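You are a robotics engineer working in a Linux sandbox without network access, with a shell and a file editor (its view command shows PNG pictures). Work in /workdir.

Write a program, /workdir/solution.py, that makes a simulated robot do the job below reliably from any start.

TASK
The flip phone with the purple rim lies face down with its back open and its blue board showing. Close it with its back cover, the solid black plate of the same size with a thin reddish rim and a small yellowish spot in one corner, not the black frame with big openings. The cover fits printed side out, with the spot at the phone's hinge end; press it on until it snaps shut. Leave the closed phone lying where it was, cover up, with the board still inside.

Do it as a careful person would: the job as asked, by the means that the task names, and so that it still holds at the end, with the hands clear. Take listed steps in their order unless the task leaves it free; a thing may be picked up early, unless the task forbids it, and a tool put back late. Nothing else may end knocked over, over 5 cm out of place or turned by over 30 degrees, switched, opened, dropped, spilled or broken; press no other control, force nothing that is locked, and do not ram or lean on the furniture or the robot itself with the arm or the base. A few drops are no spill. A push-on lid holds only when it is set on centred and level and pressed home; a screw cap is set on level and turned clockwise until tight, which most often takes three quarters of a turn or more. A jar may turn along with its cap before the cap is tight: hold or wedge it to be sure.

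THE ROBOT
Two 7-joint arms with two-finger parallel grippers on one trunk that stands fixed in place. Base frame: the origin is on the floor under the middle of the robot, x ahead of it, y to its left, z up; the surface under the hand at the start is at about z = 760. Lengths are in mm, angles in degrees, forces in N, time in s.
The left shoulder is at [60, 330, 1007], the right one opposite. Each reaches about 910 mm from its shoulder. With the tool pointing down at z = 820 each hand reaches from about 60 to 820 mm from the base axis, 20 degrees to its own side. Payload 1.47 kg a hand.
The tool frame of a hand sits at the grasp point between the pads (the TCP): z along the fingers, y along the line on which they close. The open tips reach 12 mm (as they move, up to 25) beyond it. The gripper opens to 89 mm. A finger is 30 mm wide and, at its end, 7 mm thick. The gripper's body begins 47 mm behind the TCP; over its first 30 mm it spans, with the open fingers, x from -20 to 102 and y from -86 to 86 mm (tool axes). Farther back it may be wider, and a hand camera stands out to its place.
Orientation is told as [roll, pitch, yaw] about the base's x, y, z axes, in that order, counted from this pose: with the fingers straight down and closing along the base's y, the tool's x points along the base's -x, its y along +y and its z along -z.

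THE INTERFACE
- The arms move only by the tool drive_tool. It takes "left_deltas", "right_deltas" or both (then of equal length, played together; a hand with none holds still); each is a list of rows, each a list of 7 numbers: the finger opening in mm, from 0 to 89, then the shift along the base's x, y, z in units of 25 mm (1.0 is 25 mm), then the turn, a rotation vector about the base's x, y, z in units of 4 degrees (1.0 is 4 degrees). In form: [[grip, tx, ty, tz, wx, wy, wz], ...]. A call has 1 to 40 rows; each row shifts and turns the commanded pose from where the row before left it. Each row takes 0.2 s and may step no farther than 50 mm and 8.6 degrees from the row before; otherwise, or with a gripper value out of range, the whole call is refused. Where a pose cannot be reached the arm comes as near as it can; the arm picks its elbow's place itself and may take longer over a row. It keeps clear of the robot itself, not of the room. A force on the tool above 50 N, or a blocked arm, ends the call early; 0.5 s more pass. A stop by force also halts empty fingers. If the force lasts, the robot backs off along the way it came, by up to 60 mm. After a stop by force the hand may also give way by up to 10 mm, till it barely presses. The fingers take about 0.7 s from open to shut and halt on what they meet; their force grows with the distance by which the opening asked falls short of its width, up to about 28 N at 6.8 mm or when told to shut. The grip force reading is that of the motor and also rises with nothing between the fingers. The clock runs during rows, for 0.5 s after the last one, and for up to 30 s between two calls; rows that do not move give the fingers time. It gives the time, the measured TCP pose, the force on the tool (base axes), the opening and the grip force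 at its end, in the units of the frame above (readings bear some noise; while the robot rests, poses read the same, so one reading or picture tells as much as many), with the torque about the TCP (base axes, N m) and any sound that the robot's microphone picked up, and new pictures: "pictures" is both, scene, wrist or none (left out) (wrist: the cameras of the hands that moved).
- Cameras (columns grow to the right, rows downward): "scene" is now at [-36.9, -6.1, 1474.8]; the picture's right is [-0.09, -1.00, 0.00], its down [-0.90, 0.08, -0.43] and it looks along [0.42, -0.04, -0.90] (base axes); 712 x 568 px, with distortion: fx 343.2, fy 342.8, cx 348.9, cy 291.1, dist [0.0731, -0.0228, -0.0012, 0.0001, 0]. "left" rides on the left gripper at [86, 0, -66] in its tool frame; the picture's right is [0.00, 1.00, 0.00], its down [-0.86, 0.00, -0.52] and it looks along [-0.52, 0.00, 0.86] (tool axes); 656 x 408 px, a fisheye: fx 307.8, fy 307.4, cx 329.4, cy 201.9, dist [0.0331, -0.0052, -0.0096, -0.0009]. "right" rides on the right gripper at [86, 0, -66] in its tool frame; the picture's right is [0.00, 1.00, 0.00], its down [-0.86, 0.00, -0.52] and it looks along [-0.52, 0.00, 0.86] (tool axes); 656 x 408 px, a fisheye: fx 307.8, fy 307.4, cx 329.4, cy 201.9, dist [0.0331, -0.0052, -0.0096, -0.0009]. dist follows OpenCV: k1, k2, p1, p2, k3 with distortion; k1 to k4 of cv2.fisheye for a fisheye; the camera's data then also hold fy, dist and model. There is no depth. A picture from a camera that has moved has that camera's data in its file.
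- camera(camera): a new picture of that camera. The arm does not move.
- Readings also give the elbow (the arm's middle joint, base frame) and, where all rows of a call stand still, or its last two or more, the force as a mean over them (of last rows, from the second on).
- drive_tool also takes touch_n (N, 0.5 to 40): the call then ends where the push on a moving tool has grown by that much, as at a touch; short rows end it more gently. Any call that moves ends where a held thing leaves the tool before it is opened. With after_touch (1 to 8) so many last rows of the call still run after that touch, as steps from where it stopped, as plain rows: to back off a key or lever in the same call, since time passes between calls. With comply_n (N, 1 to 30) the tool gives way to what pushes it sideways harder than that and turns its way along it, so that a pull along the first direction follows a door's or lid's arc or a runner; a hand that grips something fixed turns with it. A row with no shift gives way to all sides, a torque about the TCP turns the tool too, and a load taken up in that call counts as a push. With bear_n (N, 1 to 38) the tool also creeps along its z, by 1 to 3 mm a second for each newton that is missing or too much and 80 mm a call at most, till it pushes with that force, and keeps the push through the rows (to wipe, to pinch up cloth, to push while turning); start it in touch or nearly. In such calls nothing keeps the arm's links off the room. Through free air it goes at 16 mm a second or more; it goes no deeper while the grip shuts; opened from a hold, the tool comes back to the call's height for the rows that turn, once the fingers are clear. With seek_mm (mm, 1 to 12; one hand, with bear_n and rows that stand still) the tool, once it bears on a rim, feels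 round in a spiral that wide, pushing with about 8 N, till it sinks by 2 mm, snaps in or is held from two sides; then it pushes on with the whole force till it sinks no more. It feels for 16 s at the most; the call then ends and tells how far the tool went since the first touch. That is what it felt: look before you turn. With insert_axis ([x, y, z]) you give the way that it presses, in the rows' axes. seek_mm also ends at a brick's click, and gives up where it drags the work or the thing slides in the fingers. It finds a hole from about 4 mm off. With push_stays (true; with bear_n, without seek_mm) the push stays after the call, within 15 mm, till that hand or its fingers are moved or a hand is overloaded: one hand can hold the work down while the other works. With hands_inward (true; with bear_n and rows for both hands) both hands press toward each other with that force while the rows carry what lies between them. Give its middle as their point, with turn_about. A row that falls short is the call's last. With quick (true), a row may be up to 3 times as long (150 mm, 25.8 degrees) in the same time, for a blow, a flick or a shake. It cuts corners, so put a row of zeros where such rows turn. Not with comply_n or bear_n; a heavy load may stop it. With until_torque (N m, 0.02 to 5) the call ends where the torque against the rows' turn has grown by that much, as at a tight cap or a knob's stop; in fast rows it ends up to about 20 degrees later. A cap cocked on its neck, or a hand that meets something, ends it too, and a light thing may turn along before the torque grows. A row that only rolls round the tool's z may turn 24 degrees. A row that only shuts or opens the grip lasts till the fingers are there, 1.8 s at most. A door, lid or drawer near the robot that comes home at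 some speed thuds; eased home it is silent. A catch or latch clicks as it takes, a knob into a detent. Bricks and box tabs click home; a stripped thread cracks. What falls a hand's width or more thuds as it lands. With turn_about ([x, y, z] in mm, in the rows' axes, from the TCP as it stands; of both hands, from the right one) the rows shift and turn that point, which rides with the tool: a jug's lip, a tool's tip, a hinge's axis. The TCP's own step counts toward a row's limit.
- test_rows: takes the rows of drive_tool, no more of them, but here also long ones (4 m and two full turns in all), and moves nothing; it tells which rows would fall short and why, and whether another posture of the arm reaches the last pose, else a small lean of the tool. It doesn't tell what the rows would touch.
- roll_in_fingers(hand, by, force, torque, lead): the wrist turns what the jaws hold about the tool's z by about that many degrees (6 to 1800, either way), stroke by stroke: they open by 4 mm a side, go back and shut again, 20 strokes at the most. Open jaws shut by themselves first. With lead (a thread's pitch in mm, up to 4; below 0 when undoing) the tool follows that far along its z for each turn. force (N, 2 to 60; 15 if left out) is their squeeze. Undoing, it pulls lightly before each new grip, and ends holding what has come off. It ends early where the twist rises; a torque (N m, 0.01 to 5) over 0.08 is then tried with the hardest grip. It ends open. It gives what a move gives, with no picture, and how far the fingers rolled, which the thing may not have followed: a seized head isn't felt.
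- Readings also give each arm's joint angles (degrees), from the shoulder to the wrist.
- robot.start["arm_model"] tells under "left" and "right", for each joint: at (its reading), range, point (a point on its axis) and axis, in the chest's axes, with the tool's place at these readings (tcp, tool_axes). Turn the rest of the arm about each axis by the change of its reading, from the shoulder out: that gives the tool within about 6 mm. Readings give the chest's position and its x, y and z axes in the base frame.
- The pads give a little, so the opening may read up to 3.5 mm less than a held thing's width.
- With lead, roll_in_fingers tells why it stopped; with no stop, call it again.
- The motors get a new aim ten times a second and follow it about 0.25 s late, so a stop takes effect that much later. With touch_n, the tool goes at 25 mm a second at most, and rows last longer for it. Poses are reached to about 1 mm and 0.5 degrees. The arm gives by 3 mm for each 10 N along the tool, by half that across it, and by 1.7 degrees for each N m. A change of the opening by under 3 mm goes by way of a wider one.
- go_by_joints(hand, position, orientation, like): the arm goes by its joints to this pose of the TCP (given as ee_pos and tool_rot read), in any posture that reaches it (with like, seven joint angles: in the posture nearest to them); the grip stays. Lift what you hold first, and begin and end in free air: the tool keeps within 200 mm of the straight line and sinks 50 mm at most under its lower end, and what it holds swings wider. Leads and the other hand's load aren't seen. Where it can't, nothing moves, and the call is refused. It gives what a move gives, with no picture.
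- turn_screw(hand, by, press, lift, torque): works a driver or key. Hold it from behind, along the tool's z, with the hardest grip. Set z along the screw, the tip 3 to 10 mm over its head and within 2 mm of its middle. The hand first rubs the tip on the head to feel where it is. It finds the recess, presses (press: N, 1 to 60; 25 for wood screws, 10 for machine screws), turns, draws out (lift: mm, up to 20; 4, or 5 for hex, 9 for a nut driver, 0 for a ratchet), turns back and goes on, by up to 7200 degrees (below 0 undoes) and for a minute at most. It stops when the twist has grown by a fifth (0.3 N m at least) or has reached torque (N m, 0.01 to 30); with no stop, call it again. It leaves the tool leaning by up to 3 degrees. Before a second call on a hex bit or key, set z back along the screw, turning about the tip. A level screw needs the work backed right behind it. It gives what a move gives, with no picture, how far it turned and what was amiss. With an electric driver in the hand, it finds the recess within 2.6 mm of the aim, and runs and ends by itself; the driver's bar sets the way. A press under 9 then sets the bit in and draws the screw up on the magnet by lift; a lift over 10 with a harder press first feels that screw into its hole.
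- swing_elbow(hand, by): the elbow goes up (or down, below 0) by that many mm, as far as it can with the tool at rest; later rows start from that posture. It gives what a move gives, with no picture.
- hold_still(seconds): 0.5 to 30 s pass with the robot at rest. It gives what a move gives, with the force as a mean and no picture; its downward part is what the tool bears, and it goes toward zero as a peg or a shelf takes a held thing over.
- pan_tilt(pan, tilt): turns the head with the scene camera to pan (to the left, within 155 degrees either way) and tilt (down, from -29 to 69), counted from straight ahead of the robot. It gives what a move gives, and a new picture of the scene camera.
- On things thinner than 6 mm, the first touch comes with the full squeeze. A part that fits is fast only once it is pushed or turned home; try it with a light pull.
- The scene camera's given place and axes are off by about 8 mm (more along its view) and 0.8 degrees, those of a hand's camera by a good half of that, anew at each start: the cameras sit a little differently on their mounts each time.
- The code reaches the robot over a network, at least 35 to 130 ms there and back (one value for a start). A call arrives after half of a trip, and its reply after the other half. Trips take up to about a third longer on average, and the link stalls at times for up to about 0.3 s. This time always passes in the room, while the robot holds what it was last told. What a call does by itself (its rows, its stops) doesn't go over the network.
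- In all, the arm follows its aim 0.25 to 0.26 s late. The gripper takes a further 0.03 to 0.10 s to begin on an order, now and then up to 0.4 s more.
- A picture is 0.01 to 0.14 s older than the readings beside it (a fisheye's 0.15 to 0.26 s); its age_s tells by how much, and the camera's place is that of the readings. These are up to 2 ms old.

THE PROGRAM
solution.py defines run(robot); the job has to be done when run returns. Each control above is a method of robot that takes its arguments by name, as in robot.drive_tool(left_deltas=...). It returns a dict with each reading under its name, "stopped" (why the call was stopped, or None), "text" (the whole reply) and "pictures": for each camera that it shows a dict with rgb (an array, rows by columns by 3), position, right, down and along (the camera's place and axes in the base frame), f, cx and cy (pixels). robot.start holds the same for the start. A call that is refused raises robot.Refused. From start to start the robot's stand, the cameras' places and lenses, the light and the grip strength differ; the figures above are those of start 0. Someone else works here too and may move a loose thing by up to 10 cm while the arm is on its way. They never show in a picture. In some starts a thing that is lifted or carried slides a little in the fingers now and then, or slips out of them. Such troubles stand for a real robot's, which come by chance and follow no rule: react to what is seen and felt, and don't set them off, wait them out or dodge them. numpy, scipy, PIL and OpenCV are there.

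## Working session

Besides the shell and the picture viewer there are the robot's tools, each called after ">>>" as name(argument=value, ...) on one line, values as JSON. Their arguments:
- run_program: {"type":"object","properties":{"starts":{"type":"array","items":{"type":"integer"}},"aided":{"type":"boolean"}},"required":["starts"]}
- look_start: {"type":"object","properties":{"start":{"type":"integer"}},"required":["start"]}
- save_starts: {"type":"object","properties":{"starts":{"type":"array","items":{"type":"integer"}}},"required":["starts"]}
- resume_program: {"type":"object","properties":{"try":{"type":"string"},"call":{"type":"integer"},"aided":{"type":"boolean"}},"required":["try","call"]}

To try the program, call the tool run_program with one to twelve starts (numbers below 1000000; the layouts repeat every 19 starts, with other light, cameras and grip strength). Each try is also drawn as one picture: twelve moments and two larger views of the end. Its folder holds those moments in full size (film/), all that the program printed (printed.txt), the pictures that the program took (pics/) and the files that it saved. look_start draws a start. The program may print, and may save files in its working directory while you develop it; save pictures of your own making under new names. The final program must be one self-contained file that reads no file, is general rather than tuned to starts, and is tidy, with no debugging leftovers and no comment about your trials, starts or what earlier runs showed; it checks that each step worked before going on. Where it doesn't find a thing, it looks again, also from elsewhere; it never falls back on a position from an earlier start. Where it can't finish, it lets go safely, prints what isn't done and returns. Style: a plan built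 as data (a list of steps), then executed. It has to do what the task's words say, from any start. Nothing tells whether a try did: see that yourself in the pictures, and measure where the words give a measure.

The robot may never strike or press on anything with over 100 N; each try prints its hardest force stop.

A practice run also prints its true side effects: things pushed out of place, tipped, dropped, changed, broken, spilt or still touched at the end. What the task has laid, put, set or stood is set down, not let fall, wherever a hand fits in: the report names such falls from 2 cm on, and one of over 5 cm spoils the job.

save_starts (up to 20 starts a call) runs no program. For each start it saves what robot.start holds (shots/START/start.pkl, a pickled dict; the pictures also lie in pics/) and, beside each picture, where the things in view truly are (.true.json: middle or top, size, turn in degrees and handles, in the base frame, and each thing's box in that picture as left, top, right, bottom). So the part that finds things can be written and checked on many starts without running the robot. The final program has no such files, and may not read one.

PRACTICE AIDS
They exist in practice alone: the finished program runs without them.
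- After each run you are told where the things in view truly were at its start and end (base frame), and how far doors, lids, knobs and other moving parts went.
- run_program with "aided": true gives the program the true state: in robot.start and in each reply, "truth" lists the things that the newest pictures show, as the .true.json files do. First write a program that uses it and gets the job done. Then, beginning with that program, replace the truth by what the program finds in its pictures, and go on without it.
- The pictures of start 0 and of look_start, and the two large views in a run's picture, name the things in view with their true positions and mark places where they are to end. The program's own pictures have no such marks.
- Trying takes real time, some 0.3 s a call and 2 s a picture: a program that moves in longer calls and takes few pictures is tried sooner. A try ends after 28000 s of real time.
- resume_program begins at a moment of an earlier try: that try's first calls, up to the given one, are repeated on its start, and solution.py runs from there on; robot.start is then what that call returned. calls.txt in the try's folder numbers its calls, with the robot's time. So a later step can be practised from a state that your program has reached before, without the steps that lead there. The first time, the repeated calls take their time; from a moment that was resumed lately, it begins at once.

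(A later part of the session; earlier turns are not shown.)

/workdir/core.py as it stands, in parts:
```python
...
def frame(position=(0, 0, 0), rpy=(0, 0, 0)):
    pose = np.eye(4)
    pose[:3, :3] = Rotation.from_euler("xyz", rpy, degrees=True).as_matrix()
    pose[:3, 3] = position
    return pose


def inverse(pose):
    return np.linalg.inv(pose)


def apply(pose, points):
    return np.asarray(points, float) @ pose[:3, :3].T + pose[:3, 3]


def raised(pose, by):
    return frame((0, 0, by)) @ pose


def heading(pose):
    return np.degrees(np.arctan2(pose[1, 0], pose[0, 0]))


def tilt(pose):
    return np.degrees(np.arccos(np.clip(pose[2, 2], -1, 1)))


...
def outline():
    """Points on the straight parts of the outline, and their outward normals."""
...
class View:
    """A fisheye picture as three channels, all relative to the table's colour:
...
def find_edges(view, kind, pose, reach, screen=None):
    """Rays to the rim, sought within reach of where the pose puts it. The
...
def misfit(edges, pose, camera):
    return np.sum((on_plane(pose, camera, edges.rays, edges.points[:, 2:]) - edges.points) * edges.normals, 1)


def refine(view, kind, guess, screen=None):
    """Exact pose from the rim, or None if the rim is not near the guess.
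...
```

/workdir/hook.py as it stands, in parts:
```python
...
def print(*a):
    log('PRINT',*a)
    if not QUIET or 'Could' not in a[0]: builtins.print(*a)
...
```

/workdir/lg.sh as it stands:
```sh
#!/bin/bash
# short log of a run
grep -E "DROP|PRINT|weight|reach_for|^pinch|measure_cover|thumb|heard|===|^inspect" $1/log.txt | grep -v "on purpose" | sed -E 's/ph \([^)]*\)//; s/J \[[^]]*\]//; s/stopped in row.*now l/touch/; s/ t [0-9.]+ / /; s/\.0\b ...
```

```bash
cd /workdir; sed -n 364,390p core.py; head -n 40 runs/014_start1/log.txt | cut -c1-330
```

```text
        if np.linalg.norm(shift) > 5 or np.linalg.norm(turn) > 3:
            raise Setback("the hand did not get to its goal")

    def creep(self, shift, stride, **options):
        """Shift in short rows; tell whether the call was stopped, as by a touch."""
        count = min(40, int(np.linalg.norm(shift) / stride) + 1)
        return self.drive([(np.asarray(shift, float) / count, np.zeros(3))] * count, **options)

    def feel(self, shift):
        """Shift until something is touched, slowly towards the end; tell whether it was."""
        shift = np.asarray(shift, float)
        last = shift * min(1.0, 8.0 / np.linalg.norm(shift))
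        if np.any(shift != last) and self.creep(shift - last, 2.0, touch_n=2.5):
            return True
        return self.creep(last, 0.7, touch_n=2.0)

    def push_until_snap(self, limit):
        """Push down a little harder each time, up to a force."""
        for _ in range(12):
            self.creep((0, 0, -1.5), 0.5)
            self.wait(2)
            force = self.reply[self.side + "_mean force"][2]
            if force > (5 if self.snapped else limit):
                return


# ----------------------------------------------------------------------- job
get_ready True t 11.1 cov None ph None hand [330.    0.3 983.9] w 88.8 0.0 tip 0.0 inpl False J [ 35 -20  23 138 -18  48  69] | cover [380.0, -130.0, 761.0] 90.0 0 phone [380.0, 50.0, 773.0] 90.0 0
   left [  12  -40  -14  128   -9   92 -139]
      det cover ['0.99', '0.78', '0.99']
      det phone ['0.99', '0.94', '0.87']
search True t 13.0 cov (381.3 -131.0 773.5 h0.00 t0.0) ph (383.3 47.0 779.0 h0.00 t0.0) hand [329.    0.4 985.1] w 88.8 0.0 tip 0.0 inpl False J [ 35 -20  23 138 -18  48  68] | cover [380.0, -130.0, 761.0] 90.0 0 phone [380.0, 50.0, 773.0] 90.0 0
      det cover ['0.99', '0.56', '0.99']
      det cover ['0.99', '0.42', '0.99']
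      det cover ['0.99', '0.56', '0.98']
calibrate True t 27.6 cov (380.3 -129.7 761.0 h-0.09 t0.0) ph (383.3 47.0 778.5 h0.00 t0.0) hand [ 370.5 -145.   842.8] w 88.8 0.1 tip 0.0 inpl False J [ 32 -14  -2 159   8  25 -26] | cover [380.0, -130.0, 761.0] 90.0 0 phone [380.0, 50.0, 773.0] 90.0 0
   mount [-3.91  2.35  8.6 ] [0.23 0.15 0.01] table 759.50
      det phone ['1.00']
measure_phone True t 31.8 cov (380.3 -129.7 761.0 h-0.09 t0.0) ph (380.1 50.4 778.5 h-0.15 t0.0) hand [374.9  47.6 832.9] w 88.8 0.0 tip 0.0 inpl False J [ 29  11  26 132 -52  33  97] | cover [380.0, -130.0, 761.0] 90.0 0 phone [380.0, 50.0, 773.0] 90.0 0
      det cover ['0.99', '0.56', '0.19']
measure_cover True t 34.8 cov (380.4 -129.5 761.4 h-0.03 t0.8) ph (380.1 50.4 778.5 h-0.15 t0.0) hand [ 371.4 -130.2  815.5] w 88.8 0.1 tip 0.0 inpl False J [ 16  -8  15 160 -60  12  88] | cover [380.0, -130.0, 761.0] 90.0 0 phone [380.0, 50.0, 773.0] 90.0 0
      ! (385.1 -128.2 786.0 h179.90 t25.0) stopped in row 7 (right hand): the force on the tool changed by as much as was asked; the commanded pose now l [] [-0.4, -0.4, 0.1]
reach_for_cover True t 44.2 cov (380.5 -129.4 761.1 h-0.09 t0.0) ph (380.1 50.4 778.5 h-0.15 t0.0) hand [ 385.1 -128.2  786. ] w 58.0 0.1 tip 0.4 inpl False J [ 13   2  16 154 -80  12 106] | cover [380.0, -130.0, 761.0] 90.0 0 phone [380.0, 50.0, 773.0] 90.0 0
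pinch True t 45.5 cov (380.5 -129.4 761.1 h-0.09 t0.0) ph (380.1 50.4 778.5 h-0.15 t0.0) hand [ 385.  -127.8  786.9] w 51.7 11.2 tip 0.4 inpl False J [ 13   1  16 154 -80  12 106] | cover [380.0, -128.0, 761.0] 90.0 0 phone [380.0, 50.0, 773.0] 90.0 0
lift True t 49.4 cov (380.3 -125.8 797.5 h-0.00 t22.9) ph (380.1 50.4 778.5 h-0.15 t0.0) hand [ 384.9 -128.5  816. ] w 51.7 10.9 tip 0.4 inpl False J [ 15  -6  15 158 -60  12  87] | cover [380.0, -129.0, 790.0] 90.0 0 phone [380.0, 50.0, 773.0] 90.0 0
PRINT Could not carry the cover to the phone: the phone is not where it was seen.
carry False t 57.6 cov (320.3 50.8 783.2 h-1.09 t22.6) ph (380.1 50.4 778.5 h-0.15 t0.0) hand [325.   40.6 806.9] w 51.4 11.0 tip 0.4 inpl False J [ 150  -41  -99  146 -110   40  141] | cover [320.0, 51.0, 783.0] 90.0 23 phone [383.0, 65.0, 773.0] 80.0 0
      ! (386.1 -128.9 787.0 h179.30 t22.1) stopped in row 8 (right hand): the force on the tool changed by as much as was asked; the commanded pose now l [] [-0.3, -0.8, -1.1]
put_down True t 68.1 cov (380.4 -129.5 761.0 h-0.03 t0.0) ph (380.1 50.4 778.5 h-0.15 t0.0) hand [ 386.1 -128.9  787. ] w 51.4 10.5 tip 0.4 inpl False J [121 -39 -91 153 -92  46 104] | cover [380.0, -129.0, 761.0] 90.0 0 phone [383.0, 65.0, 773.0] 80.0 0
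let_go True t 72.6 cov (380.4 -129.5 761.0 h-0.03 t0.0) ph (380.1 50.4 778.5 h-0.15 t0.0) hand [ 386.4 -129.2  822.2] w 89.1 0.0 tip 0.4 inpl False J [112 -39 -80 154 -84  49  98] | cover [380.0, -129.0, 761.0] 90.0 0 phone [383.0, 65.0, 773.0] 80.0 0
      det cover ['0.99', '0.99', '0.98']
      det phone ['0.89']
search True t 76.0 cov (380.1 -123.8 770.5 h0.00 t0.0) ph (383.5 63.8 778.5 h-9.00 t0.0) hand [328.6   0.1 983.7] w 89.1 0.1 tip 0.4 inpl False J [126 -34 -55 134 -56  70  96] | cover [380.0, -129.0, 761.0] 90.0 0 phone [383.0, 65.0, 773.0] 80.0 0
      det phone ['0.95']
measure_phone True t 79.8 cov (380.1 -123.8 770.5 h0.00 t0.0) ph (383.3 65.0 778.5 h-10.49 t0.0) hand [375.4  65.7 833.6] w 89.1 0.0 tip 0.4 inpl False J [ 175  -34 -110  124  -71   59  116] | cover [380.0, -129.0, 761.0] 90.0 0 phone [383.0, 65.0, 773.0] 80.0 0
      det cover ['0.99', '0.73', '0.20']
measure_cover True t 83.0 cov (380.2 -128.3 761.0 h-0.37 t0.7) ph (383.3 65.0 778.5 h-10.49 t0.0) hand [ 371.9 -123.2  825.7] w 89.1 0.0 tip 0.4 inpl False J [108 -32 -74 156 -84  44 101] | cover [380.0, -129.0, 761.0] 90.0 0 phone [383.0, 65.0, 773.0] 80.0 0
      ! (384.7 -129.0 786.0 h179.50 t25.1) stopped in row 8 (right hand): the force on the tool changed by as much as was asked; the commanded pose now l [] [0.0, -0.3, -0.4]
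reach_for_cover True t 92.6 cov (380.3 -128.4 761.3 h-0.35 t0.0) ph (383.3 65.0 778.5 h-10.49 t0.0) hand [ 384.7 -129.   786. ] w 57.6 0.1 tip 0.2 inpl False J [122 -28 -92 154 -93  38 109] | cover [380.0, -129.0, 761.0] 90.0 0 phone [383.0, 65.0, 773.0] 80.0 0
pinch True t 94.0 cov (380.3 -128.4 761.3 h-0.35 t0.0) ph (383.3 65.0 778.5 h-10.49 t0.0) hand [ 384.3 -128.9  786.9] w 52.0 11.4 tip 0.2 inpl False J [122 -28 -92 154 -93  38 109] | cover [380.0, -129.0, 761.0] 90.0 0 phone [383.0, 65.0, 773.0] 80.0 0
lift True t 97.9 cov (380.7 -126.9 798.1 h-0.40 t23.1) ph (383.3 65.0 778.5 h-10.49 t0.0) hand [ 385.1 -129.3  816.5] w 52.0 10.9 tip 0.2 inpl False J [110 -30 -79 155 -85  40 102] | cover [380.0, -129.0, 790.0] 90.0 0 phone [383.0, 65.0, 773.0] 80.0 0
PRINT Could not carry the cover to the phone: the phone is not where it was seen.
carry False t 104.8 cov (323.9 76.4 782.5 h-11.81 t22.8) ph (383.3 65.0 778.5 h-10.49 t0.0) hand [326.7  66.  806.1] w 52.0 10.9 tip 0.2 inpl False J [ 163  -35 -104  140 -102   43  152] | cover [324.0, 77.0, 782.0] 80.0 23 phone [388.0, 78.0, 773.0] 73.0 0
      ! (386.8 -128.5 786.8 h179.20 t21.2) stopped in row 7 (right hand): the force on the tool changed by as much as was asked; the commanded pose now l [] [-0.1, 0.6, -0.2]
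put_down True t 115.3 cov (380.2 -128.3 761.0 h-0.37 t0.0) ph (383.3 65.0 778.5 h-10.49 t0.0) hand [ 386.8 -128.5  786.8] w 52.0 11.0 tip 0.2 inpl False J [121 -44 -91 152 -93  51 102] | cover [380.0, -128.0, 761.0] 89.0 0 phone [388.0, 78.0, 773.0] 73.0 0
let_go True t 119.6 cov (380.2 -128.3 761.0 h-0.37 t0.0) ph (383.3 65.0 778.5 h-10.49 t0.0) hand [ 385.4 -129.   822. ] w 88.8 0.1 tip 0.2 inpl False J [114 -44 -81 153 -85  54  97] | cover [380.0, -128.0, 761.0] 89.0 0 phone [388.0, 78.0, 773.0] 73.0 0
      det cover ['0.99', '0.99', '0.62']
```

```bash
cd /workdir; head -n 45 runs/014_start1/calls.txt | cut -c1-220; diff core_v1.py core.py | head -300
```

```text
1 2.0 s drive_tool
2 3.1 s drive_tool
3 6.3 s drive_tool
4 11.1 s go_by_joints
5 12.2 s drive_tool
6 13.0 s drive_tool
7 16.4 s drive_tool
8 17.2 s drive_tool
9 20.9 s drive_tool
10 21.7 s drive_tool
11 26.9 s drive_tool
12 27.6 s drive_tool
13 31.1 s drive_tool
14 31.8 s drive_tool
15 34.1 s drive_tool
16 34.8 s drive_tool
17 36.5 s drive_tool
18 37.7 s drive_tool
19 38.5 s drive_tool
20 39.7 s drive_tool
21 42.2 s drive_tool
22 44.2 s drive_tool
23 45.5 s drive_tool
24 46.9 s drive_tool
25 48.7 s drive_tool
26 49.4 s drive_tool
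27 53.5 s drive_tool
28 55.5 s drive_tool
29 56.9 s drive_tool
30 57.6 s drive_tool
31 59.8 s drive_tool
32 62.8 s drive_tool
33 66.0 s drive_tool
34 68.1 s drive_tool
35 69.5 s drive_tool
36 71.0 s drive_tool
37 72.6 s drive_tool
38 75.2 s drive_tool
39 76.0 s drive_tool
40 79.0 s drive_tool
41 79.8 s drive_tool
42 82.2 s drive_tool
43 83.0 s drive_tool
44 84.7 s drive_tool
45 85.9 s drive_tool
20c20
< RIM_INSET = {"cover": 1.0, "phone": 0.25}    # from the outline to the line that is measured
---
> RIM_LINE = {"cover": (1.0, 0.0), "phone": (0.15, 1.5)}    # the visible line: inside, below the outline
32c32
< LEFT_PARK = (330.0, 380.0, 1100.0)
---
> LEFT_PARK, LEFT_PARK_YAW = (330.0, 380.0, 1100.0), 40.0
97,98c97,98
< def on_plane(pose, camera, rays):
<     """Where a camera's rays meet the plane z = 0 of a pose, in that pose's frame."""
---
> def on_plane(pose, camera, rays, z=0.0):
>     """Where a camera's rays reach height z in a pose's frame."""
101c101
<     return local[:3, 3] - rays * (local[2, 3] / rays[:, 2:])
---
>     return local[:3, 3] + rays * (z - local[2, 3]) / rays[:, 2:]
193c193,194
<     points -= RIM_INSET[kind] * normals
---
>     inside, below = RIM_LINE[kind]
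>     points -= inside * normals + (0, 0, below)
220c221
<     return np.sum((on_plane(pose, camera, edges.rays) - edges.points) * edges.normals, 1)
---
>     return np.sum((on_plane(pose, camera, edges.rays, edges.points[:, 2:]) - edges.points) * edges.normals, 1)
315c316,317
<         return self.grip == PINCH and abs(self.reply[self.side + "_width"] - 2 * HALF_WIDTH) < 3
---
>         width, force = (self.reply[self.side + name] for name in ("_width", "_finger_force"))
>         return self.grip == PINCH and -2.5 < width - 2 * HALF_WIDTH < 3 and force > 3
331c333
<         self.wait(5)
---
>         self.wait(3)
397d398
<         self.lead = np.eye(4)        # a half turn if the camera is to be over the hinge end
401a403,404
>         self.pinch_height = 0.0      # of the fingers against the underside of a cover that lies on the phone
>         self.tare = None             # the empty hand's reading before such a pinch
410a414,421
>     @property
>     def carrying(self):
>         return self.arm.holding and not self.arm.snapped
> 
>     @property
>     def to_be_picked(self):
>         return not self.arm.snapped and (self.thumbed or not self.in_place)
> 
424c435
<         return pose @ self.lead @ frame((0, 0, self.tip_error), (0, LEAN, 180)) @ frame(np.negative(FINGER_CORNER))
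---
>         return pose @ frame((0, 0, self.tip_error), (0, LEAN, 180)) @ frame(np.negative(FINGER_CORNER))
439c450
<         return self.look(self.viewpoint(camera, heading(pose @ self.lead) + 180))
---
>         return self.look(self.viewpoint(camera, heading(pose) + 180))
441,442c452,456
<     def cover_heights(self):
<         return self.table + THICKNESS + np.array((0, 10, 20) if self.calibrated else (0, -12, 12))
---
>     def heights(self, kind):
>         """Where to look for a thing's top face; the cover may have come to lie on the phone."""
>         if not self.calibrated:
>             return self.table + (THICKNESS if kind == "cover" else PHONE_HEIGHT) + np.array((0, -12, 12))
>         return self.table + np.array((THICKNESS, 11, 21) if kind == "cover" else (PHONE_HEIGHT,))
446c460
<         rough = detect(view, "cover", self.cover_heights())
---
>         rough = detect(view, "cover", self.heights("cover"))
462c476
<         self.left.move(frame(LEFT_PARK))
---
>         self.left.move(frame(LEFT_PARK, (0, 0, LEFT_PARK_YAW)))
471c485
<                 cover = detect(view, "cover", self.cover_heights())
---
>                 cover = detect(view, "cover", self.heights("cover"))
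473c487
<                 phone = detect(view, "phone", self.cover_heights() + PHONE_HEIGHT - THICKNESS)
---
>                 phone = detect(view, "phone", self.heights("phone"))
484d497
<             self.lead = np.eye(4) if self.phone[0, 0] > -0.3 else HALF_TURN
498a512
>         self.phone = levelled(self.phone, self.table + PHONE_HEIGHT)
503c517
<         rough = detect(view, "phone", [self.table + PHONE_HEIGHT])
---
>         rough = detect(view, "phone", self.heights("phone"))
511,521c525,537
<         cover = self.sight_cover(view)
<         corner = spot_corner(view, cover)
<         if corner is None and self.rest is None:
<             raise Setback("the cover's spot cannot be made out")
<         if corner is not None and corner[0] == corner[1]:
<             raise Setback("the cover lies printed side down")
<         self.cover = cover @ HALF_TURN if corner == (1, -1) else cover
<         if self.on_table(cover) and not self.over_phone(cover):
<             self.rest = levelled(self.cover, self.table + THICKNESS)
<         self.in_place = (abs(cover[2, 3] - self.seat[2, 3]) < 4 and tilt(cover) < 4
<                          and self.cover[:3, 0] @ self.phone[:3, 0] > 0.9 and not shows_round(view, cover))
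---
>         self.cover = self.sight_cover(view)
>         if self.on_table(self.cover):
>             corner = spot_corner(view, self.cover)
>             if corner is None and self.rest is None:
>                 raise Setback("the cover's spot cannot be made out")
>             if corner in ((1, 1), (-1, -1)):
>                 raise Setback("the cover lies printed side down")
>             if corner == (1, -1):
>                 self.cover = self.cover @ HALF_TURN
>             if self.rest is None or not self.over_phone(self.cover):
>                 self.rest = levelled(self.cover, self.table + THICKNESS)
>         self.in_place = (abs(self.cover[2, 3] - self.seat[2, 3]) < 4 and tilt(self.cover) < 4
>                          and self.cover[:3, 0] @ self.phone[:3, 0] > 0.9 and not shows_round(view, self.cover))
523c539,540
<     def pinch(self):
---
>     def reach_for_cover(self):
>         """Bring the open fingers down on both sides of the cover, level with its underside."""
532a550
>         self.tare = None if flat else self.arm.weight()
534,536c552,558
<         self.arm.move(frame(24 * normal) @ goal)
<         touched = self.arm.feel(goal[:3, 3] - self.arm.pose[:3, 3] - normal * (4.0 if flat else -0.5))
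<         above = normal @ (self.arm.pose - goal)[:3, 3]
---
>         self.arm.move(frame(22 * normal) @ goal)
>         aim = -4.0 if flat else self.pinch_height
>         for _ in range(4):
>             touched = self.arm.feel(goal[:3, 3] + aim * normal - self.arm.pose[:3, 3])
>             above = normal @ (self.arm.pose - goal)[:3, 3]
>             if touched or flat or abs(above - aim) < 0.35:
>                 break
542,543c564,566
<         elif not touched and abs(above - 0.5) > 0.3:
<             self.arm.creep(normal * (0.5 - above), 0.5, touch_n=2.0)
---
> 
>     def pinch(self):
>         self.in_place = self.thumbed = False
545a569
>             self.pinch_height = max(-2.0, self.pinch_height - 0.6)
551d574
<         self.in_place = self.thumbed = False
553c576,582
<         self.arm.move(raised(self.arm.pose, max(0.0, self.seat[2, 3] + CARRY_GAP - self.cover[2, 3] - 5)), 40)
---
>         if self.tare is not None and self.arm.weight() - self.tare > PHONE_WEIGHT / 2:
>             self.arm.feel((0, 0, -8))
>             self.arm.set_grip(AROUND)
>             self.pinch_height += 0.7
>             raise Setback("the phone came along with the cover")
>         height = (self.arm.pose @ self.in_hand)[2, 3]
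>         self.arm.move(raised(self.arm.pose, max(0.0, self.seat[2, 3] + CARRY_GAP - height)), 40)
558c587
<         line = raised(self.seat, CARRY_GAP) @ self.lead
---
>         line = raised(self.seat, CARRY_GAP)
562c591
<             self.bring_cover(line @ frame((x, y, 0)) @ self.lead)
---
>             self.bring_cover(line @ frame((x, y, 0)))
585d613
<         self.let_go()
594,595c622
<         self.arm.move(raised(self.arm.pose, 35), 40)
<         self.arm.set_grip(OPEN)
---
>         self.arm.move(raised(self.arm.pose, 15), 40)
616c643
<         if self.arm.holding and not self.arm.snapped:
---
>         if self.carrying:
631,635c658,663
<     ("pinch the cover", Job.pinch, lambda job: not job.arm.snapped and (job.thumbed or not job.in_place)),
<     ("lift the cover", Job.lift, lambda job: job.arm.holding),
<     ("carry the cover to the phone", Job.carry, lambda job: job.arm.holding),
<     ("line the cover up", Job.line_up, lambda job: job.arm.holding),
<     ("press the cover on", Job.press, lambda job: job.arm.holding),
---
>     ("reach for the cover", Job.reach_for_cover, lambda job: job.to_be_picked),
>     ("pinch the cover", Job.pinch, lambda job: job.to_be_picked),
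>     ("lift the cover", Job.lift, lambda job: job.carrying),
>     ("carry the cover to the phone", Job.carry, lambda job: job.carrying),
>     ("line the cover up", Job.line_up, lambda job: job.carrying),
>     ("press the cover on", Job.press, lambda job: job.carrying),
636a665
>     ("let go", Job.let_go, lambda job: job.arm.grip != OPEN),
```

```bash
cd /workdir; cat > v1.py <<'E'
import sys,pickle,numpy as np,cv2
from core import *
def proj(view,pose,pts):
    x,y,z=np.moveaxis(apply(inverse(view.camera)@pose,pts),-1,0)
    r=np.hypot(x,y)+1e-9;a=np.arctan2(r,z);b=a*(1+sum(k*a**(2*i+2) for i,k in enumerate(view.picture['dist'])))
    return np.stack([view.picture['f']*b*x/r+view.picture['cx'],view.picture['fy']*b*y/r+view.picture['cy']],-1)
def ps(p): return None if p is None else '(%.1f %.1f %.1f h%.2f t%.1f)'%(*p[:3,3],heading(p),tilt(p))
def draw(view,poses,s=2):
    im=cv2.resize(view.picture['rgb'],None,fx=s,fy=s,interpolation=cv2.INTER_CUBIC).copy()
    for p,c in zip(poses,[(0,255,0),(255,0,0),(0,255,255)]):
        if p is None: continue
        for u,v in proj(view,p,outline()[0]): cv2.circle(im,(int((u+.5)*s),int((v+.5)*s)),1,c,-1)
    return im
def save(im,f='pics/m.png'): cv2.imwrite(f,im[...,::-1])
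E
cat > t6.py <<'E'
from v1 import *
D=pickle.load(open('runs/014_start1/data.pkl','rb'))
print([d['tag'] for d in D][:14])
d=[d for d in D if d['tag']=='lift'][0]
v=View(d['pic'],d['mount'])
g=raised(d['cover'],816-786.9)
c=refine(v,'cover',g);print(ps(g),ps(c),d['truth'])
save(draw(v,[g,c]))
E
python3 t6.py
```

```text
['search', 'calibrate', 'calibrate', 'calibrate', 'measure_phone', 'measure_cover', 'reach_for_cover', 'lift', 'carry', 'search', 'measure_phone', 'measure_cover', 'reach_for_cover', 'lift']
(380.5 -129.4 790.2 h-0.09 t0.0) (380.3 -128.3 790.1 h-0.00 t0.3) {'phone back cover': {'name': 'phone back cover', 'centre': [380.0, -129.0, 790.0], 'size': [52.0, 106.0, 2.0], 'yaw': 90.0, 'tilt': 0, 'foot_top_z': [789.0, 791.0]}, 'flip phone': {'name': 'flip phone', 'centre': [380.0, 50.0, 773.0], 'size': [52.0, 106.0, 12.0], 'yaw': 90.0, 'tilt': 0, 'foot_top_z': [767.0, 779.0]}}
```

View /workdir/pics/m.png

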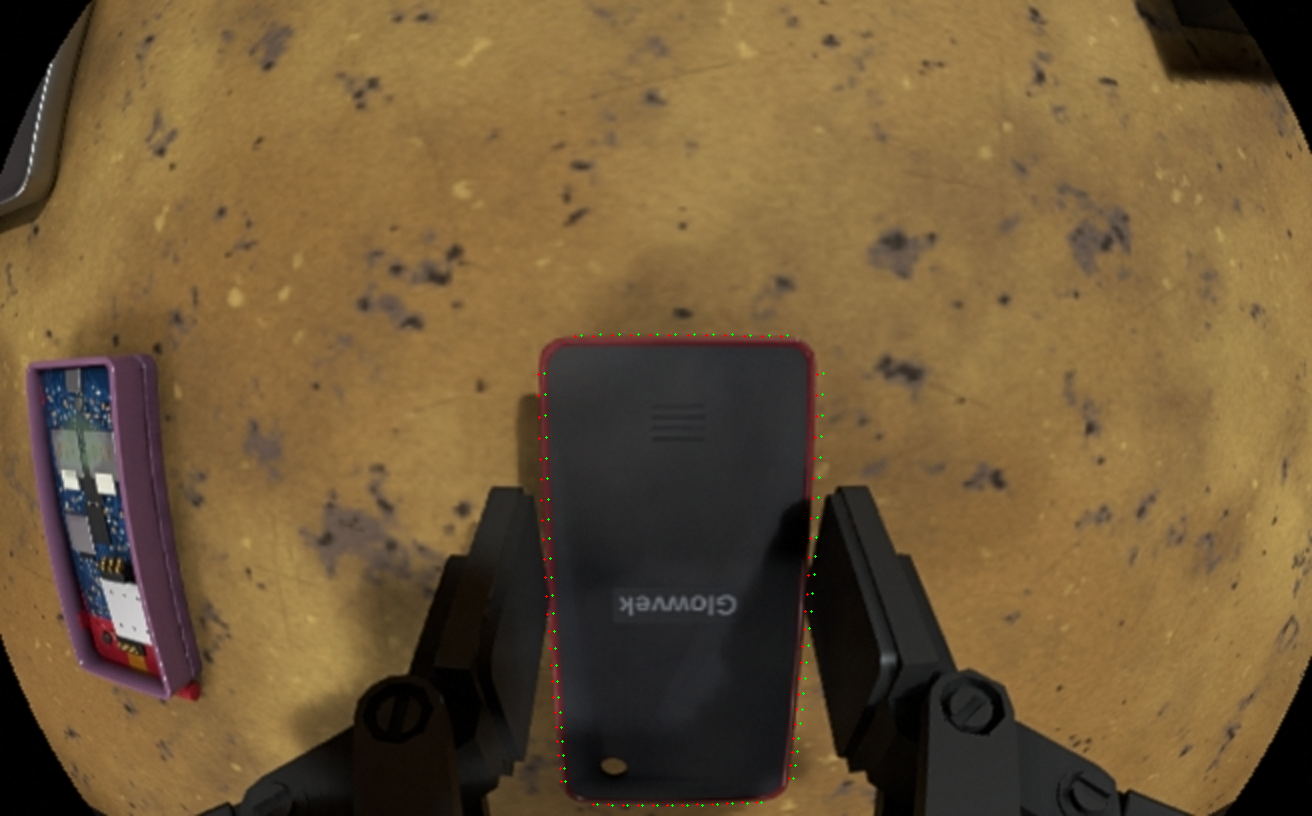

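```bash
cd /workdir; cat > t6.py <<'E'
from v1 import *
import core
D=pickle.load(open('runs/014_start1/data.pkl','rb'))
d=[d for d in D if d['tag']=='lift'][0]
v=View(d['pic'],d['mount'])
for dy in np.arange(-3,3.1,0.5):
  g=frame((0,dy,0))@raised(d['cover'],816-786.9)
  c=refine(v,'cover',g);print(dy,ps(c))
print(ps(d['cover']),ps(d['hand']))
E
python3 t6.py; sed -n 335,366p core.py; grep -n "^lift" runs/014_start1/log.txt | cut -c1-100; grep -n "^lift" runs/014_start2/log.txt | cut -c1-100
```

```text
-3.0 (380.3 -126.2 795.5 h-0.00 t19.9)
-2.5 (380.3 -128.3 790.1 h-0.01 t0.3)
-2.0 (380.3 -125.8 797.5 h-0.00 t22.9)
-1.5 (380.3 -125.8 797.5 h-0.00 t22.9)
-1.0 (380.3 -125.8 797.5 h-0.00 t22.9)
-0.5 (380.3 -125.8 797.5 h-0.00 t22.9)
0.0 (380.3 -128.3 790.1 h-0.00 t0.3)
0.5 (380.3 -128.3 790.1 h-0.00 t0.3)
1.0 (380.3 -128.3 790.1 h-0.00 t0.3)
1.5 (380.3 -128.3 790.1 h-0.00 t0.3)
2.0 (380.3 -128.3 790.1 h-0.00 t0.3)
2.5 (380.3 -128.3 790.1 h-0.00 t0.3)
3.0 (380.3 -128.3 790.1 h-0.00 t0.3)
(380.5 -129.4 761.1 h-0.09 t0.0) (384.9 -128.5 816.0 h179.90 t25.0)
    def photo(self):
        self.wait(1, pictures="wrist")
        return self.reply["pictures"][self.side]

    def weight(self):
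        self.read(self.robot.hold_still(seconds=3))
        return -self.reply[self.side + "_mean force"][2]

    def move(self, goal, speed=150.0):
        """Go to a pose in a straight line, easing in and out."""
        start, end = (np.r_[pose[:3, 3], hand_angles(pose)] for pose in (self.pose, goal))
        count = int(max(np.linalg.norm((end - start)[:3]) / (0.2 * speed), np.linalg.norm((end - start)[3:]) / 5)) + 1
        way = [start + (end - start) * (1 - np.cos(np.pi * i / count)) / 2 for i in range(count + 1)]
        poses = [frame(p[:3], p[3:]) for p in way + [end, end]]
        steps = [difference(a, b) for a, b in zip(poses, poses[1:])]
        for first in range(0, len(steps), 40):
            if self.drive(steps[first:first + 40]):
                raise Setback("the arm was stopped: " + self.reply["stopped"])
        self.check_arrival(goal)

    def swing(self, goal):
        """Go to a pose in free air by the joints, into the elbow-up posture."""
        rpy = Rotation.from_matrix(goal[:3, :3]).as_euler("xyz", degrees=True)
        self.read(self.robot.go_by_joints(hand=self.side, position=goal[:3, 3].tolist(),
                                          orientation=rpy.tolist(), like=ELBOW_UP))
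        self.check_arrival(goal)

    def check_arrival(self, goal):
        shift, turn = difference(self.pose, goal)
        if np.linalg.norm(shift) > 5 or np.linalg.norm(turn) > 3:
            raise Setback("the hand did not get to its goal")

18:lift True t 49.4 cov (380.3 -125.8 797.5 h-0.00 t22.9) ph (380.1 50.4 778.5 h-0.15 t0.0) hand [ 3
34:lift True t 97.9 cov (380.7 -126.9 798.1 h-0.40 t23.1) ph (383.3 65.0 778.5 h-10.49 t0.0) hand [ 
50:lift True t 144.4 cov (380.0 -125.0 797.1 h-0.75 t22.7) ph (388.0 78.4 778.5 h-17.59 t0.0) hand [
66:lift True t 193.0 cov (381.2 -125.3 796.8 h-0.76 t22.5) ph (394.9 91.8 778.5 h-26.44 t0.0) hand [
82:lift True t 241.0 cov (380.9 -125.5 796.9 h-0.76 t23.1) ph (412.2 100.5 778.5 h-31.32 t0.0) hand 
98:lift True t 289.8 cov (380.8 -127.2 789.3 h-1.14 t0.7) ph (423.2 111.8 778.5 h-38.32 t0.0) hand [
115:lift True t 343.8 cov (378.8 148.3 790.0 h-38.74 t19.6) ph (423.3 111.7 778.5 h-38.10 t0.0) hand
144:lift True t 432.4 cov (392.0 143.4 794.8 h-39.04 t17.4) ph (423.8 111.4 778.5 h-38.39 t0.0) hand
161:lift True t 474.5 cov (384.1 -132.8 798.5 h-5.17 t23.4) ph (460.4 6.7 778.5 h-8.72 t0.0) hand [ 
177:lift True t 520.3 cov (384.7 -133.8 795.0 h-5.16 t19.8) ph (470.3 19.4 778.5 h-14.46 t0.0) hand 
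206:lift True t 610.8 cov (452.6 46.7 845.1 h-20.16 t61.5) ph (475.3 28.7 778.5 h-20.12 t0.0) hand [
223:lift True t 652.7 cov (460.7 97.4 790.4 h-19.47 t0.8) ph (475.3 28.7 778.5 h-20.12 t0.0) hand [4
239:lift True t 698.0 cov (383.8 -134.6 789.8 h-4.81 t0.5) ph (471.5 65.6 778.5 h-18.63 t0.0) hand [
256:lift True t 755.0 cov (462.4 70.5 789.3 h-18.65 t0.6) ph (471.3 65.8 778.5 h-18.58 t0.0) hand [4
273:lift True t 801.6 cov (467.8 74.0 790.6 h-16.77 t9.6) ph (471.9 68.0 778.5 h-18.35 t0.0) hand [4
288:lift True t 845.2 cov (471.0 68.5 789.6 h-17.98 t1.0) ph (471.8 68.0 778.5 h-17.81 t0.0) hand [4
304:lift True t 887.9 cov (384.3 -132.4 797.8 h-4.85 t23.0) ph (502.6 61.2 778.5 h-18.97 t0.0) hand 
320:lift True t 935.7 cov (384.3 -133.3 789.9 h-4.67 t0.7) ph (515.6 67.6 778.5 h-26.18 t0.0) hand [
339:lift False t 994.1 cov (485.8 74.9 780.3 h-21.09 t0.6) ph (515.3 67.2 778.5 h-26.02 t0.0) hand [
351:lift True t 1027.3 cov (486.8 76.4 789.6 h-19.83 t0.5) ph (515.3 67.2 778.5 h-26.02 t0.0) hand [
380:lift True t 1110.1 cov (524.4 83.0 790.9 h-21.94 t7.3) ph (515.0 63.5 778.5 h-23.28 t0.0) hand [
397:lift True t 1157.7 cov (510.0 67.1 790.9 h-18.41 t2.1) ph (511.5 73.4 778.5 h-18.58 t0.0) hand [
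413:lift True t 1200.5 cov (486.5 42.8 790.5 h-7.91 t13.2) ph (511.1 71.2 778.5 h-18.06 t0.0) hand [
18:lift True t 50.2 cov (378.9 -81.1 788.7 h0.19 t0.4) ph (379.2 99.8 778.2 h0.13 t0.0) hand [384.1 
37:lift False t 103.7 cov (286.5 80.6 772.1 h0.49 t12.4) ph (378.9 99.8 778.2 h0.22 t0.0) hand [285.
49:lift True t 139.9 cov (285.9 80.4 789.3 h0.47 t12.0) ph (378.9 99.8 778.2 h0.22 t0.0) hand [284.7
66:lift True t 191.7 cov (284.5 64.0 791.7 h-1.17 t11.7) ph (380.2 100.1 778.2 h0.23 t0.0) hand [283
82:lift True t 234.9 cov (289.4 46.1 790.4 h-5.97 t0.1) ph (380.2 99.8 778.2 h0.16 t0.0) hand [292.6
98:lift True t 278.6 cov (286.6 40.5 789.1 h0.64 t0.1) ph (380.1 99.9 778.2 h0.36 t0.0) hand [290.7 
127:lift True t 358.0 cov (309.9 96.4 788.8 h0.31 t15.9) ph (380.2 99.9 778.2 h0.39 t0.0) hand [306.
```

```bash
cd /workdir; nproc; cat > t7.py <<'E'
# dataset of views with a reference cover pose
from v1 import *
import glob,collections
out=[]
for r in sorted(glob.glob('runs/01[234]_*')):
    D=pickle.load(open(r+'/data.pkl','rb'))
    for i,d in enumerate(D):
        d['run']=r[5:];d['i']=i;out.append(d)
print(len(out),collections.Counter(d['tag'] for d in out))
print(collections.Counter((d['tag'],d['truth']['phone back cover']['tilt']) for d in out if d['truth']['phone back cover'] and d['truth']['phone back cover']['tilt']>1))
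E
python3 t7.py; ./lg.sh runs/014_start2 200 | head -70
```

```text
2
622 Counter({'search': 173, 'measure_cover': 105, 'reach_for_cover': 83, 'line_up': 55, 'calibrate': 54, 'lift': 46, 'carry': 43, 'measure_phone': 28, 'pinch': 19, 'inspect': 16})
Counter({('search', 25): 35, ('measure_cover', 25): 35, ('reach_for_cover', 25): 34, ('search', 12): 5, ('measure_cover', 12): 5, ('carry', 23): 4, ('search', 22): 4, ('measure_cover', 22): 4, ('reach_for_cover', 22): 4, ('pinch', 12): 3, ('lift', 12): 2, ('lift', 11): 2, ('carry', 24): 2, ('reach_for_cover', 12): 2, ('search', 15): 2, ('measure_cover', 15): 2, ('reach_for_cover', 15): 2, ('carry', 22): 1, ('search', 19): 1, ('measure_cover', 19): 1, ('reach_for_cover', 19): 1, ('lift', 19): 1, ('carry', 17): 1, ('carry', 20): 1, ('line_up', 14): 1, ('line_up', 5): 1, ('line_up', 2): 1, ('carry', 11): 1, ('line_up', 9): 1, ('carry', 7): 1, ('lift', 2): 1, ('search', 13): 1, ('measure_cover', 13): 1, ('reach_for_cover', 13): 1, ('lift', 13): 1, ('search', 11): 1, ('measure_cover', 11): 1, ('reach_for_cover', 11): 1, ('lift', 16): 1, ('reach_for_cover', 24): 1, ('search', 24): 1, ('measure_cover', 24): 1, ('reach_for_cover', 23): 1})
measure_cover True cov (379.4 -80.4 761.1 h0.23 t0.7) hand [369.9 -79.7 814.9] w 88.9 0 inpl False | cover [380, -80, 761] 90 0 phone [380, 100, 773] 90 0
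reach_for_cover True cov (379.5 -80.2 761 h0.22 t0) hand [384.7 -80. 785.7] w 58.1 0.4 inpl False | cover [380, -80, 761] 90 0 phone [380, 100, 773] 90 0
pinch True cov (379.5 -80.2 761 h0.22 t0) hand [384.5 -80.4 786.9] w 51.8 16.1 inpl False | cover [380, -80, 761] 90 0 phone [380, 100, 773] 90 0
=== DROP -95 -20 0
measure_cover True cov (286.7 80.5 771.6 h0.48 t12.2) hand [275.3 81.1 816.6] w 89 0.1 inpl False | cover [287, 81, 772] 90 12 phone [380, 100, 773] 90 0
 weight -0.18
reach_for_cover True cov (286.5 80.6 772.1 h0.49 t12.4) hand [285. 81.3 797.2] w 57.8 0.1 inpl False | cover [287, 81, 772] 90 12 phone [380, 100, 773] 90 0
pinch True cov (286.5 80.6 772.1 h0.49 t12.4) hand [285. 81.2 797.2] w 52.2 16.2 inpl False | cover [287, 81, 772] 91 12 phone [380, 100, 773] 90 0
 weight 0.24
PRINT Could not lift the cover: the phone came along with the cover.
measure_cover True cov (287.1 81.1 771.6 h0.59 t12) hand [277.5 81.8 815.6] w 89 0 inpl False | cover [288, 81, 772] 90 12 phone [380, 100, 773] 90 0
 weight -0.03
reach_for_cover True cov (287 80.9 771.7 h0.61 t12.2) hand [285.8 81.4 797.8] w 57.9 0.2 inpl False | cover [288, 81, 772] 90 12 phone [380, 100, 773] 90 0
pinch True cov (287 80.9 771.7 h0.61 t12.2) hand [285.8 81.4 797.9] w 52 13.4 inpl False | cover [288, 81, 772] 90 12 phone [381, 100, 773] 90 0
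 weight 0.06
=== DROP -95 -35 0
measure_cover True cov (283.8 64.9 771.5 h-1.26 t11.7) hand [273.8 64.7 814.8] w 88.9 0 inpl False | cover [285, 65, 771] 89 11 phone [381, 100, 773] 90 0
 weight 0.11
reach_for_cover True cov (283.9 64.7 771.3 h-1.28 t11.8) hand [283. 64.1 796.3] w 57.7 0.1 inpl False | cover [285, 65, 771] 89 11 phone [381, 100, 773] 90 0
pinch True cov (283.9 64.7 771.3 h-1.28 t11.8) hand [282.2 63.8 796.4] w 52 16.5 inpl False | cover [285, 64, 772] 89 11 phone [381, 100, 773] 90 0
 weight -0.03
=== DROP -95 -48 0
measure_cover True cov (289.1 46.3 761 h-5.95 t0.4) hand [280.3 45.4 814.4] w 88.6 0 inpl False | cover [290, 47, 761] 84 0 phone [381, 100, 773] 90 0
reach_for_cover True cov (288.7 46.3 760.9 h-5.96 t0) hand [292.3 46.5 786.1] w 57.9 0 inpl False | cover [290, 47, 761] 84 0 phone [381, 100, 773] 90 0
pinch True cov (288.7 46.3 760.9 h-5.96 t0) hand [292.1 47.4 786.9] w 51.9 16.4 inpl False | cover [290, 47, 761] 84 0 phone [381, 100, 773] 90 0
=== DROP -95 -60 0
measure_cover True cov (285.7 39.9 761 h0.76 t0.7) hand [277.2 41.8 813.2] w 88.8 0 inpl False | cover [287, 41, 761] 91 0 phone [381, 100, 773] 90 0
reach_for_cover True cov (286 40 761 h0.76 t0) hand [290. 39.5 786.2] w 57.8 0 inpl False | cover [287, 41, 761] 91 0 phone [381, 100, 773] 90 0
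pinch True cov (286 40 761 h0.76 t0) hand [289.8 40. 787.1] w 52.2 13.4 inpl False | cover [287, 40, 761] 90 0 phone [381, 100, 773] 90 0
=== DROP -75 0 0
measure_cover True cov (309.3 98.4 775.3 h0.49 t15.9) hand [301.1 100.6 814.7] w 88.8 0 inpl False | cover [310, 99, 775] 90 15 phone [381, 100, 773] 90 0
 weight -0.09
reach_for_cover True cov (309.4 98.5 775.5 h0.54 t16) hand [306.4 99. 801.9] w 57.7 0.1 inpl False | cover [310, 99, 775] 90 15 phone [381, 100, 773] 90 0
PRINT Could not pinch the cover: the fingers missed the cover.
pinch False cov (309.4 98.5 775.5 h0.54 t16) hand [306. 99.4 803.1] w 45.4 0.1 inpl False | cover [310, 97, 775] 90 15 phone [381, 100, 773] 91 0
measure_cover True cov (309.6 96.1 775 h0.17 t15.7) hand [300.3 100.3 816.2] w 88.8 0.1 inpl False | cover [310, 97, 775] 90 15 phone [381, 100, 773] 91 0
 weight -0.07
reach_for_cover True cov (309.6 96.3 775.4 h0.24 t15.9) hand [306.2 95.9 801.7] w 57.6 0 inpl False | cover [310, 97, 775] 90 15 phone [381, 100, 773] 91 0
pinch True cov (309.6 96.3 775.4 h0.24 t15.9) hand [306.3 95.9 801.6] w 51.2 12.2 inpl False | cover [311, 96, 775] 90 16 phone [381, 100, 773] 91 0
 weight -0.01
=== DROP -50 -40 0
measure_cover True cov (331.3 55.3 771.7 h0.60 t24.9) hand [321.2 58.7 826.1] w 89 0 inpl False | cover [332, 56, 772] 90 25 phone [381, 100, 773] 91 0
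 weight 0.04
PRINT Could not reach for the cover: the fingers did not get down beside the cover.
reach_for_cover False cov (331.4 55 772 h0.29 t24.9) hand [336.1 42.6 798.1] w 58 0.1 inpl False | cover [332, 56, 772] 90 25 phone [381, 100, 773] 91 0
measure_cover True cov (332 58.1 762.6 h0.55 t16.4) hand [323.2 56. 824.2] w 89.1 0 inpl False | cover [332, 56, 772] 90 25 phone [381, 100, 773] 91 0
PRINT Could not reach for the cover: the cover is not where it was seen.
reach_for_cover False cov (332 58.1 762.6 h0.55 t16.4) hand [320.7 72.5 812.1] w 57.9 0.1 inpl False | cover [332, 56, 772] 90 25 phone [381, 100, 773] 91 0
measure_cover True cov (332.1 57.9 762.5 h0.56 t15.4) hand [322.2 55.2 823.7] w 89 0 inpl False | cover [332, 56, 772] 90 25 phone [381, 100, 773] 91 0
PRINT Could not reach for the cover: the cover is not where it was seen.
reach_for_cover False cov (332.1 57.9 762.5 h0.56 t15.4) hand [322.2 71.9 813.7] w 58 0.1 inpl False | cover [332, 56, 772] 90 25 phone [381, 100, 773] 91 0
measure_cover True cov (332.2 57.9 763.1 h0.60 t15) hand [320.7 54.3 822.8] w 88.7 0.1 inpl False | cover [332, 56, 772] 90 25 phone [381, 100, 773] 91 0
PRINT Could not reach for the cover: the cover is not where it was seen.
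reach_for_cover False cov (332.2 57.9 763.1 h0.60 t15) hand [323.4 71.9 812.1] w 58.2 0 inpl False | cover [332, 56, 772] 90 25 phone [381, 100, 773] 91 0
measure_cover True cov (331.6 55.1 771.7 h0.61 t24.7) hand [320.8 57.5 823.5] w 88.9 0 inpl False | cover [332, 56, 772] 90 25 phone [381, 100, 773] 91 0
 weight -0.03
reach_for_cover True cov (331.1 55 772 h0.29 t25.3) hand [321.1 43.4 798.1] w 57.9 0 inpl False | cover [332, 56, 772] 90 25 phone [381, 100, 773] 91 0
PRINT Could not pinch the cover: the fingers missed the cover.
pinch False cov (331.1 55 772 h0.29 t25.3) hand [321.1 43.4 798.1] w 46 0 inpl False | cover [332, 56, 772] 90 25 phone [381, 100, 773] 91 0
measure_cover True cov (331.6 58 764.4 h0.56 t19.4) hand [323.4 56.3 823.6] w 89 0 inpl False | cover [332, 56, 772] 90 25 phone [381, 100, 773] 91 0
PRINT Could not reach for the cover: the cover is not where it was seen.
reach_for_cover False cov (331.6 58 764.4 h0.56 t19.4) hand [320.8 74.3 812.5] w 58.1 0.1 inpl False | cover [332, 56, 772] 90 25 phone [381, 100, 773] 91 0
measure_cover True cov (332.1 58 763 h0.55 t14.3) hand [321.9 53.3 823.7] w 88.8 0.1 inpl False | cover [332, 56, 772] 90 25 phone [381, 100, 773] 91 0
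PRINT Could not reach for the cover: the cover is not where it was seen.
reach_for_cover False cov (332.1 58 763 h0.55 t14.3) hand [321.7 70.7 814.4] w 57.9 0 inpl False | cover [332, 56, 772] 90 25 phone [381, 100, 773] 91 0
measure_cover True cov (332.3 58 763 h0.49 t16.2) hand [319.6 55.5 824.1] w 89 0.1 inpl False | cover [332, 56, 772] 90 25 phone [381, 100, 773] 91 0
PRINT Could not reach for the cover: the cover is not where it was seen.
reach_for_cover False cov (332.3 58 763 h0.49 t16.2) hand [322.8 72. 812.2] w 58.3 0 inpl False | cover [332, 56, 772] 90 25 phone [381, 100, 773] 91 0
measure_cover True cov (331.8 57.9 762.7 h0.48 t15.3) hand [324.2 55. 824.8] w 88.9 0.1 inpl False | cover [332, 56, 772] 90 25 phone [381, 100, 773] 91 0
PRINT Could not reach for the cover: the cover is not where it was seen.
```

```bash
cd /workdir; cat > newref.py <<'E'
from core import *
def fit_rim(view, kind, guess, screen):
    """How much of the rim is found on its worst side, and the pose that fits it."""
    change = np.zeros(6)
    def moved(p):
        return guess @ frame(p[:3], p[3:])
    for reach, stiffness in STAGES:
        edges = find_edges(view, kind, moved(change), reach, screen)
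        stiff = stiffness if kind == "cover" else 100.0
        prior = np.array((0.01, 0.01, stiff, stiff, stiff, 0.01))
        def errors(p):
            return np.r_[misfit(edges, moved(p), view.camera), prior * p]
        def loss(z):
            rho = np.stack([np.log1p(z), 1 / (1 + z), -1 / (1 + z) ** 2])
            rho[:, -6:] = z[-6:], np.ones(6), np.zeros(6)
            return rho
        change = least_squares(errors, change, loss=loss, f_scale=reach / 6).x
    return edges, moved(change)
STAGES=((6.0,1.0),(4.0,0.2),(3.0,0.03),(2.0,0.01),(1.5,0.01),(1.5,0.01))
def sides(view,edges,pose):
    good=np.abs(misfit(edges,pose,view.camera))<0.5
    return [int(np.sum(good&(edges.normals@n>0.5))) for n in ((0,1,0),(0,-1,0),(1,0,0),(-1,0,0))]
E
cat > t7.py <<'E'
from v1 import *
import newref,glob,collections,time
out=[]
for r in sorted(glob.glob('runs/01[234]_*')):
    D=pickle.load(open(r+'/data.pkl','rb'))
    for i,d in enumerate(D):
        d['run']=r[5:];d['i']=i;out.append(d)
def ok(p,t):
    return p is not None and np.linalg.norm(p[:2,3]-t['centre'][:2])<3 and abs(p[2,3]-t['centre'][2]-0.5)<2.5 and abs(tilt(p)-t['tilt'])<2.5
refs=[]
for d in out:
    if d['tag'] in('search','calibrate','measure_phone'): continue
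    t=d['truth']['phone back cover'];v=View(d['pic'],d['mount']);best=None
    base=frame(np.array(t['centre'])+(0,0,.5),(0,0,t['yaw']-90))
    for ax in ([0] if t['tilt']<3 else range(0,360,45)):
        g=base@frame(rpy=(t['tilt']*np.cos(np.radians(ax)),t['tilt']*np.sin(np.radians(ax)),0))
        e,p=newref.fit_rim(v,'cover',g,None);s=newref.sides(v,e,p)
        if best is None or sum(s)>sum(best[0]): best=(s,p,e.sought)
    d['ref']=best[1];d['s']=best[0];d['ok']=ok(best[1],t)
    if not d['ok'] or sum(best[0])<66: print(d['run'],d['i'],d['tag'],best[0],best[2],ps(best[1]),t['centre'],t['tilt'],d['ok'])
    refs.append(d)
pickle.dump(refs,open('/tmp/refs.pkl','wb'));print(len(refs))
E
time python3 t7.py
```

```text
013_start12 11 lift [24, 16, 12, 11] 72 (337.0 107.0 790.3 h-3.34 t12.5) [338.0, 106.0, 790.0] 12 True
013_start14 14 lift [24, 16, 9, 12] 72 (284.7 89.1 790.1 h0.45 t12.0) [285.0, 89.0, 791.0] 11 True
014_start1 73 lift [24, 13, 12, 1] 58 (452.0 42.1 798.0 h-20.17 t23.6) [451.0, 39.0, 790.0] 1 False
014_start1 77 lift [24, 13, 12, 1] 59 (461.6 99.7 797.4 h-19.54 t23.4) [461.0, 97.0, 790.0] 0 False
014_start1 86 line_up [24, 24, 12, 5] 65 (471.9 65.4 785.1 h-18.55 t14.1) [472.0, 65.0, 785.0] 14 True
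014_start1 87 line_up [24, 24, 12, 3] 63 (471.2 64.9 781.6 h-18.15 t5.7) [471.0, 65.0, 782.0] 5 True
014_start1 88 line_up [24, 23, 12, 3] 63 (470.8 65.2 783.7 h-18.49 t0.4) [470.0, 65.0, 784.0] 1 True
014_start1 92 lift [24, 17, 12, 3] 63 (462.4 70.5 789.3 h-18.65 t0.6) [462.0, 70.0, 789.0] 1 True
014_start1 93 carry [24, 21, 12, 3] 63 (415.0 84.8 790.4 h-18.65 t0.7) [415.0, 84.0, 791.0] 1 True
014_start1 94 line_up [24, 20, 12, 3] 63 (471.9 68.7 785.5 h-18.09 t0.9) [472.0, 68.0, 785.0] 2 True
014_start1 95 line_up [24, 19, 12, 3] 63 (471.6 68.0 784.8 h-18.58 t0.2) [471.0, 68.0, 785.0] 1 True
014_start1 99 lift [24, 17, 12, 5] 65 (467.6 73.0 790.1 h-16.77 t0.8) [467.0, 72.0, 790.0] 1 True
014_start1 100 carry [24, 21, 12, 4] 64 (414.1 86.4 788.6 h-18.10 t10.1) [414.0, 86.0, 789.0] 11 True
014_start1 101 line_up [24, 22, 12, 0] 58 (471.0 65.0 785.3 h-17.16 t2.9) [471.0, 65.0, 783.0] 9 False
014_start1 105 lift [24, 16, 12, 12] 72 (471.0 68.5 789.7 h-17.99 t0.6) [471.0, 68.0, 789.0] 0 True
014_start1 143 carry [24, 22, 8, 2] 72 (456.9 92.4 790.0 h-18.81 t10.8) [454.0, 92.0, 790.0] 1 False
014_start1 147 lift [24, 19, 12, 0] 60 (486.6 43.3 790.3 h-7.94 t13.5) [486.0, 43.0, 790.0] 13 True
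014_start1 148 carry [24, 20, 12, 0] 62 (453.9 90.2 789.7 h-18.10 t9.2) [454.0, 89.0, 790.0] 0 False
367
real	0m49.255s
user	0m46.379s
sys	0m0.927s
```

```bash
cd /workdir; cat > t8.py <<'E'
from v1 import *
import newref
R=pickle.load(open('/tmp/refs.pkl','rb'))
ims=[]
for run,i in eval(sys.argv[1]):
    d=[d for d in R if d['run']==run and d['i']==i][0]
    v=View(d['pic'],d['mount']);t=d['truth']['phone back cover']
    g=frame(np.array(t['centre'])+(0,0,.5),(0,0,t['yaw']-90))
    e=find_edges(v,'cover',g,3)
    s=3
    im=cv2.resize(v.picture['rgb'],None,fx=s,fy=s,interpolation=cv2.INTER_CUBIC).copy()
    for u,w in proj(v,v.camera,e.rays): cv2.circle(im,(int((u+.5)*s),int((w+.5)*s)),2,(0,255,0),-1)
    red=np.clip(cv2.resize(v.channels[...,0],None,fx=s,fy=s)*800+60,0,255).astype(np.uint8)
    ims+=[im[400:,700:1350],np.dstack([red]*3)[400:,700:1350]]
save(np.hstack(ims))
E
python3 t8.py "[('014_start1',7),('014_start1',73)]"
```

```text
(no output)
```

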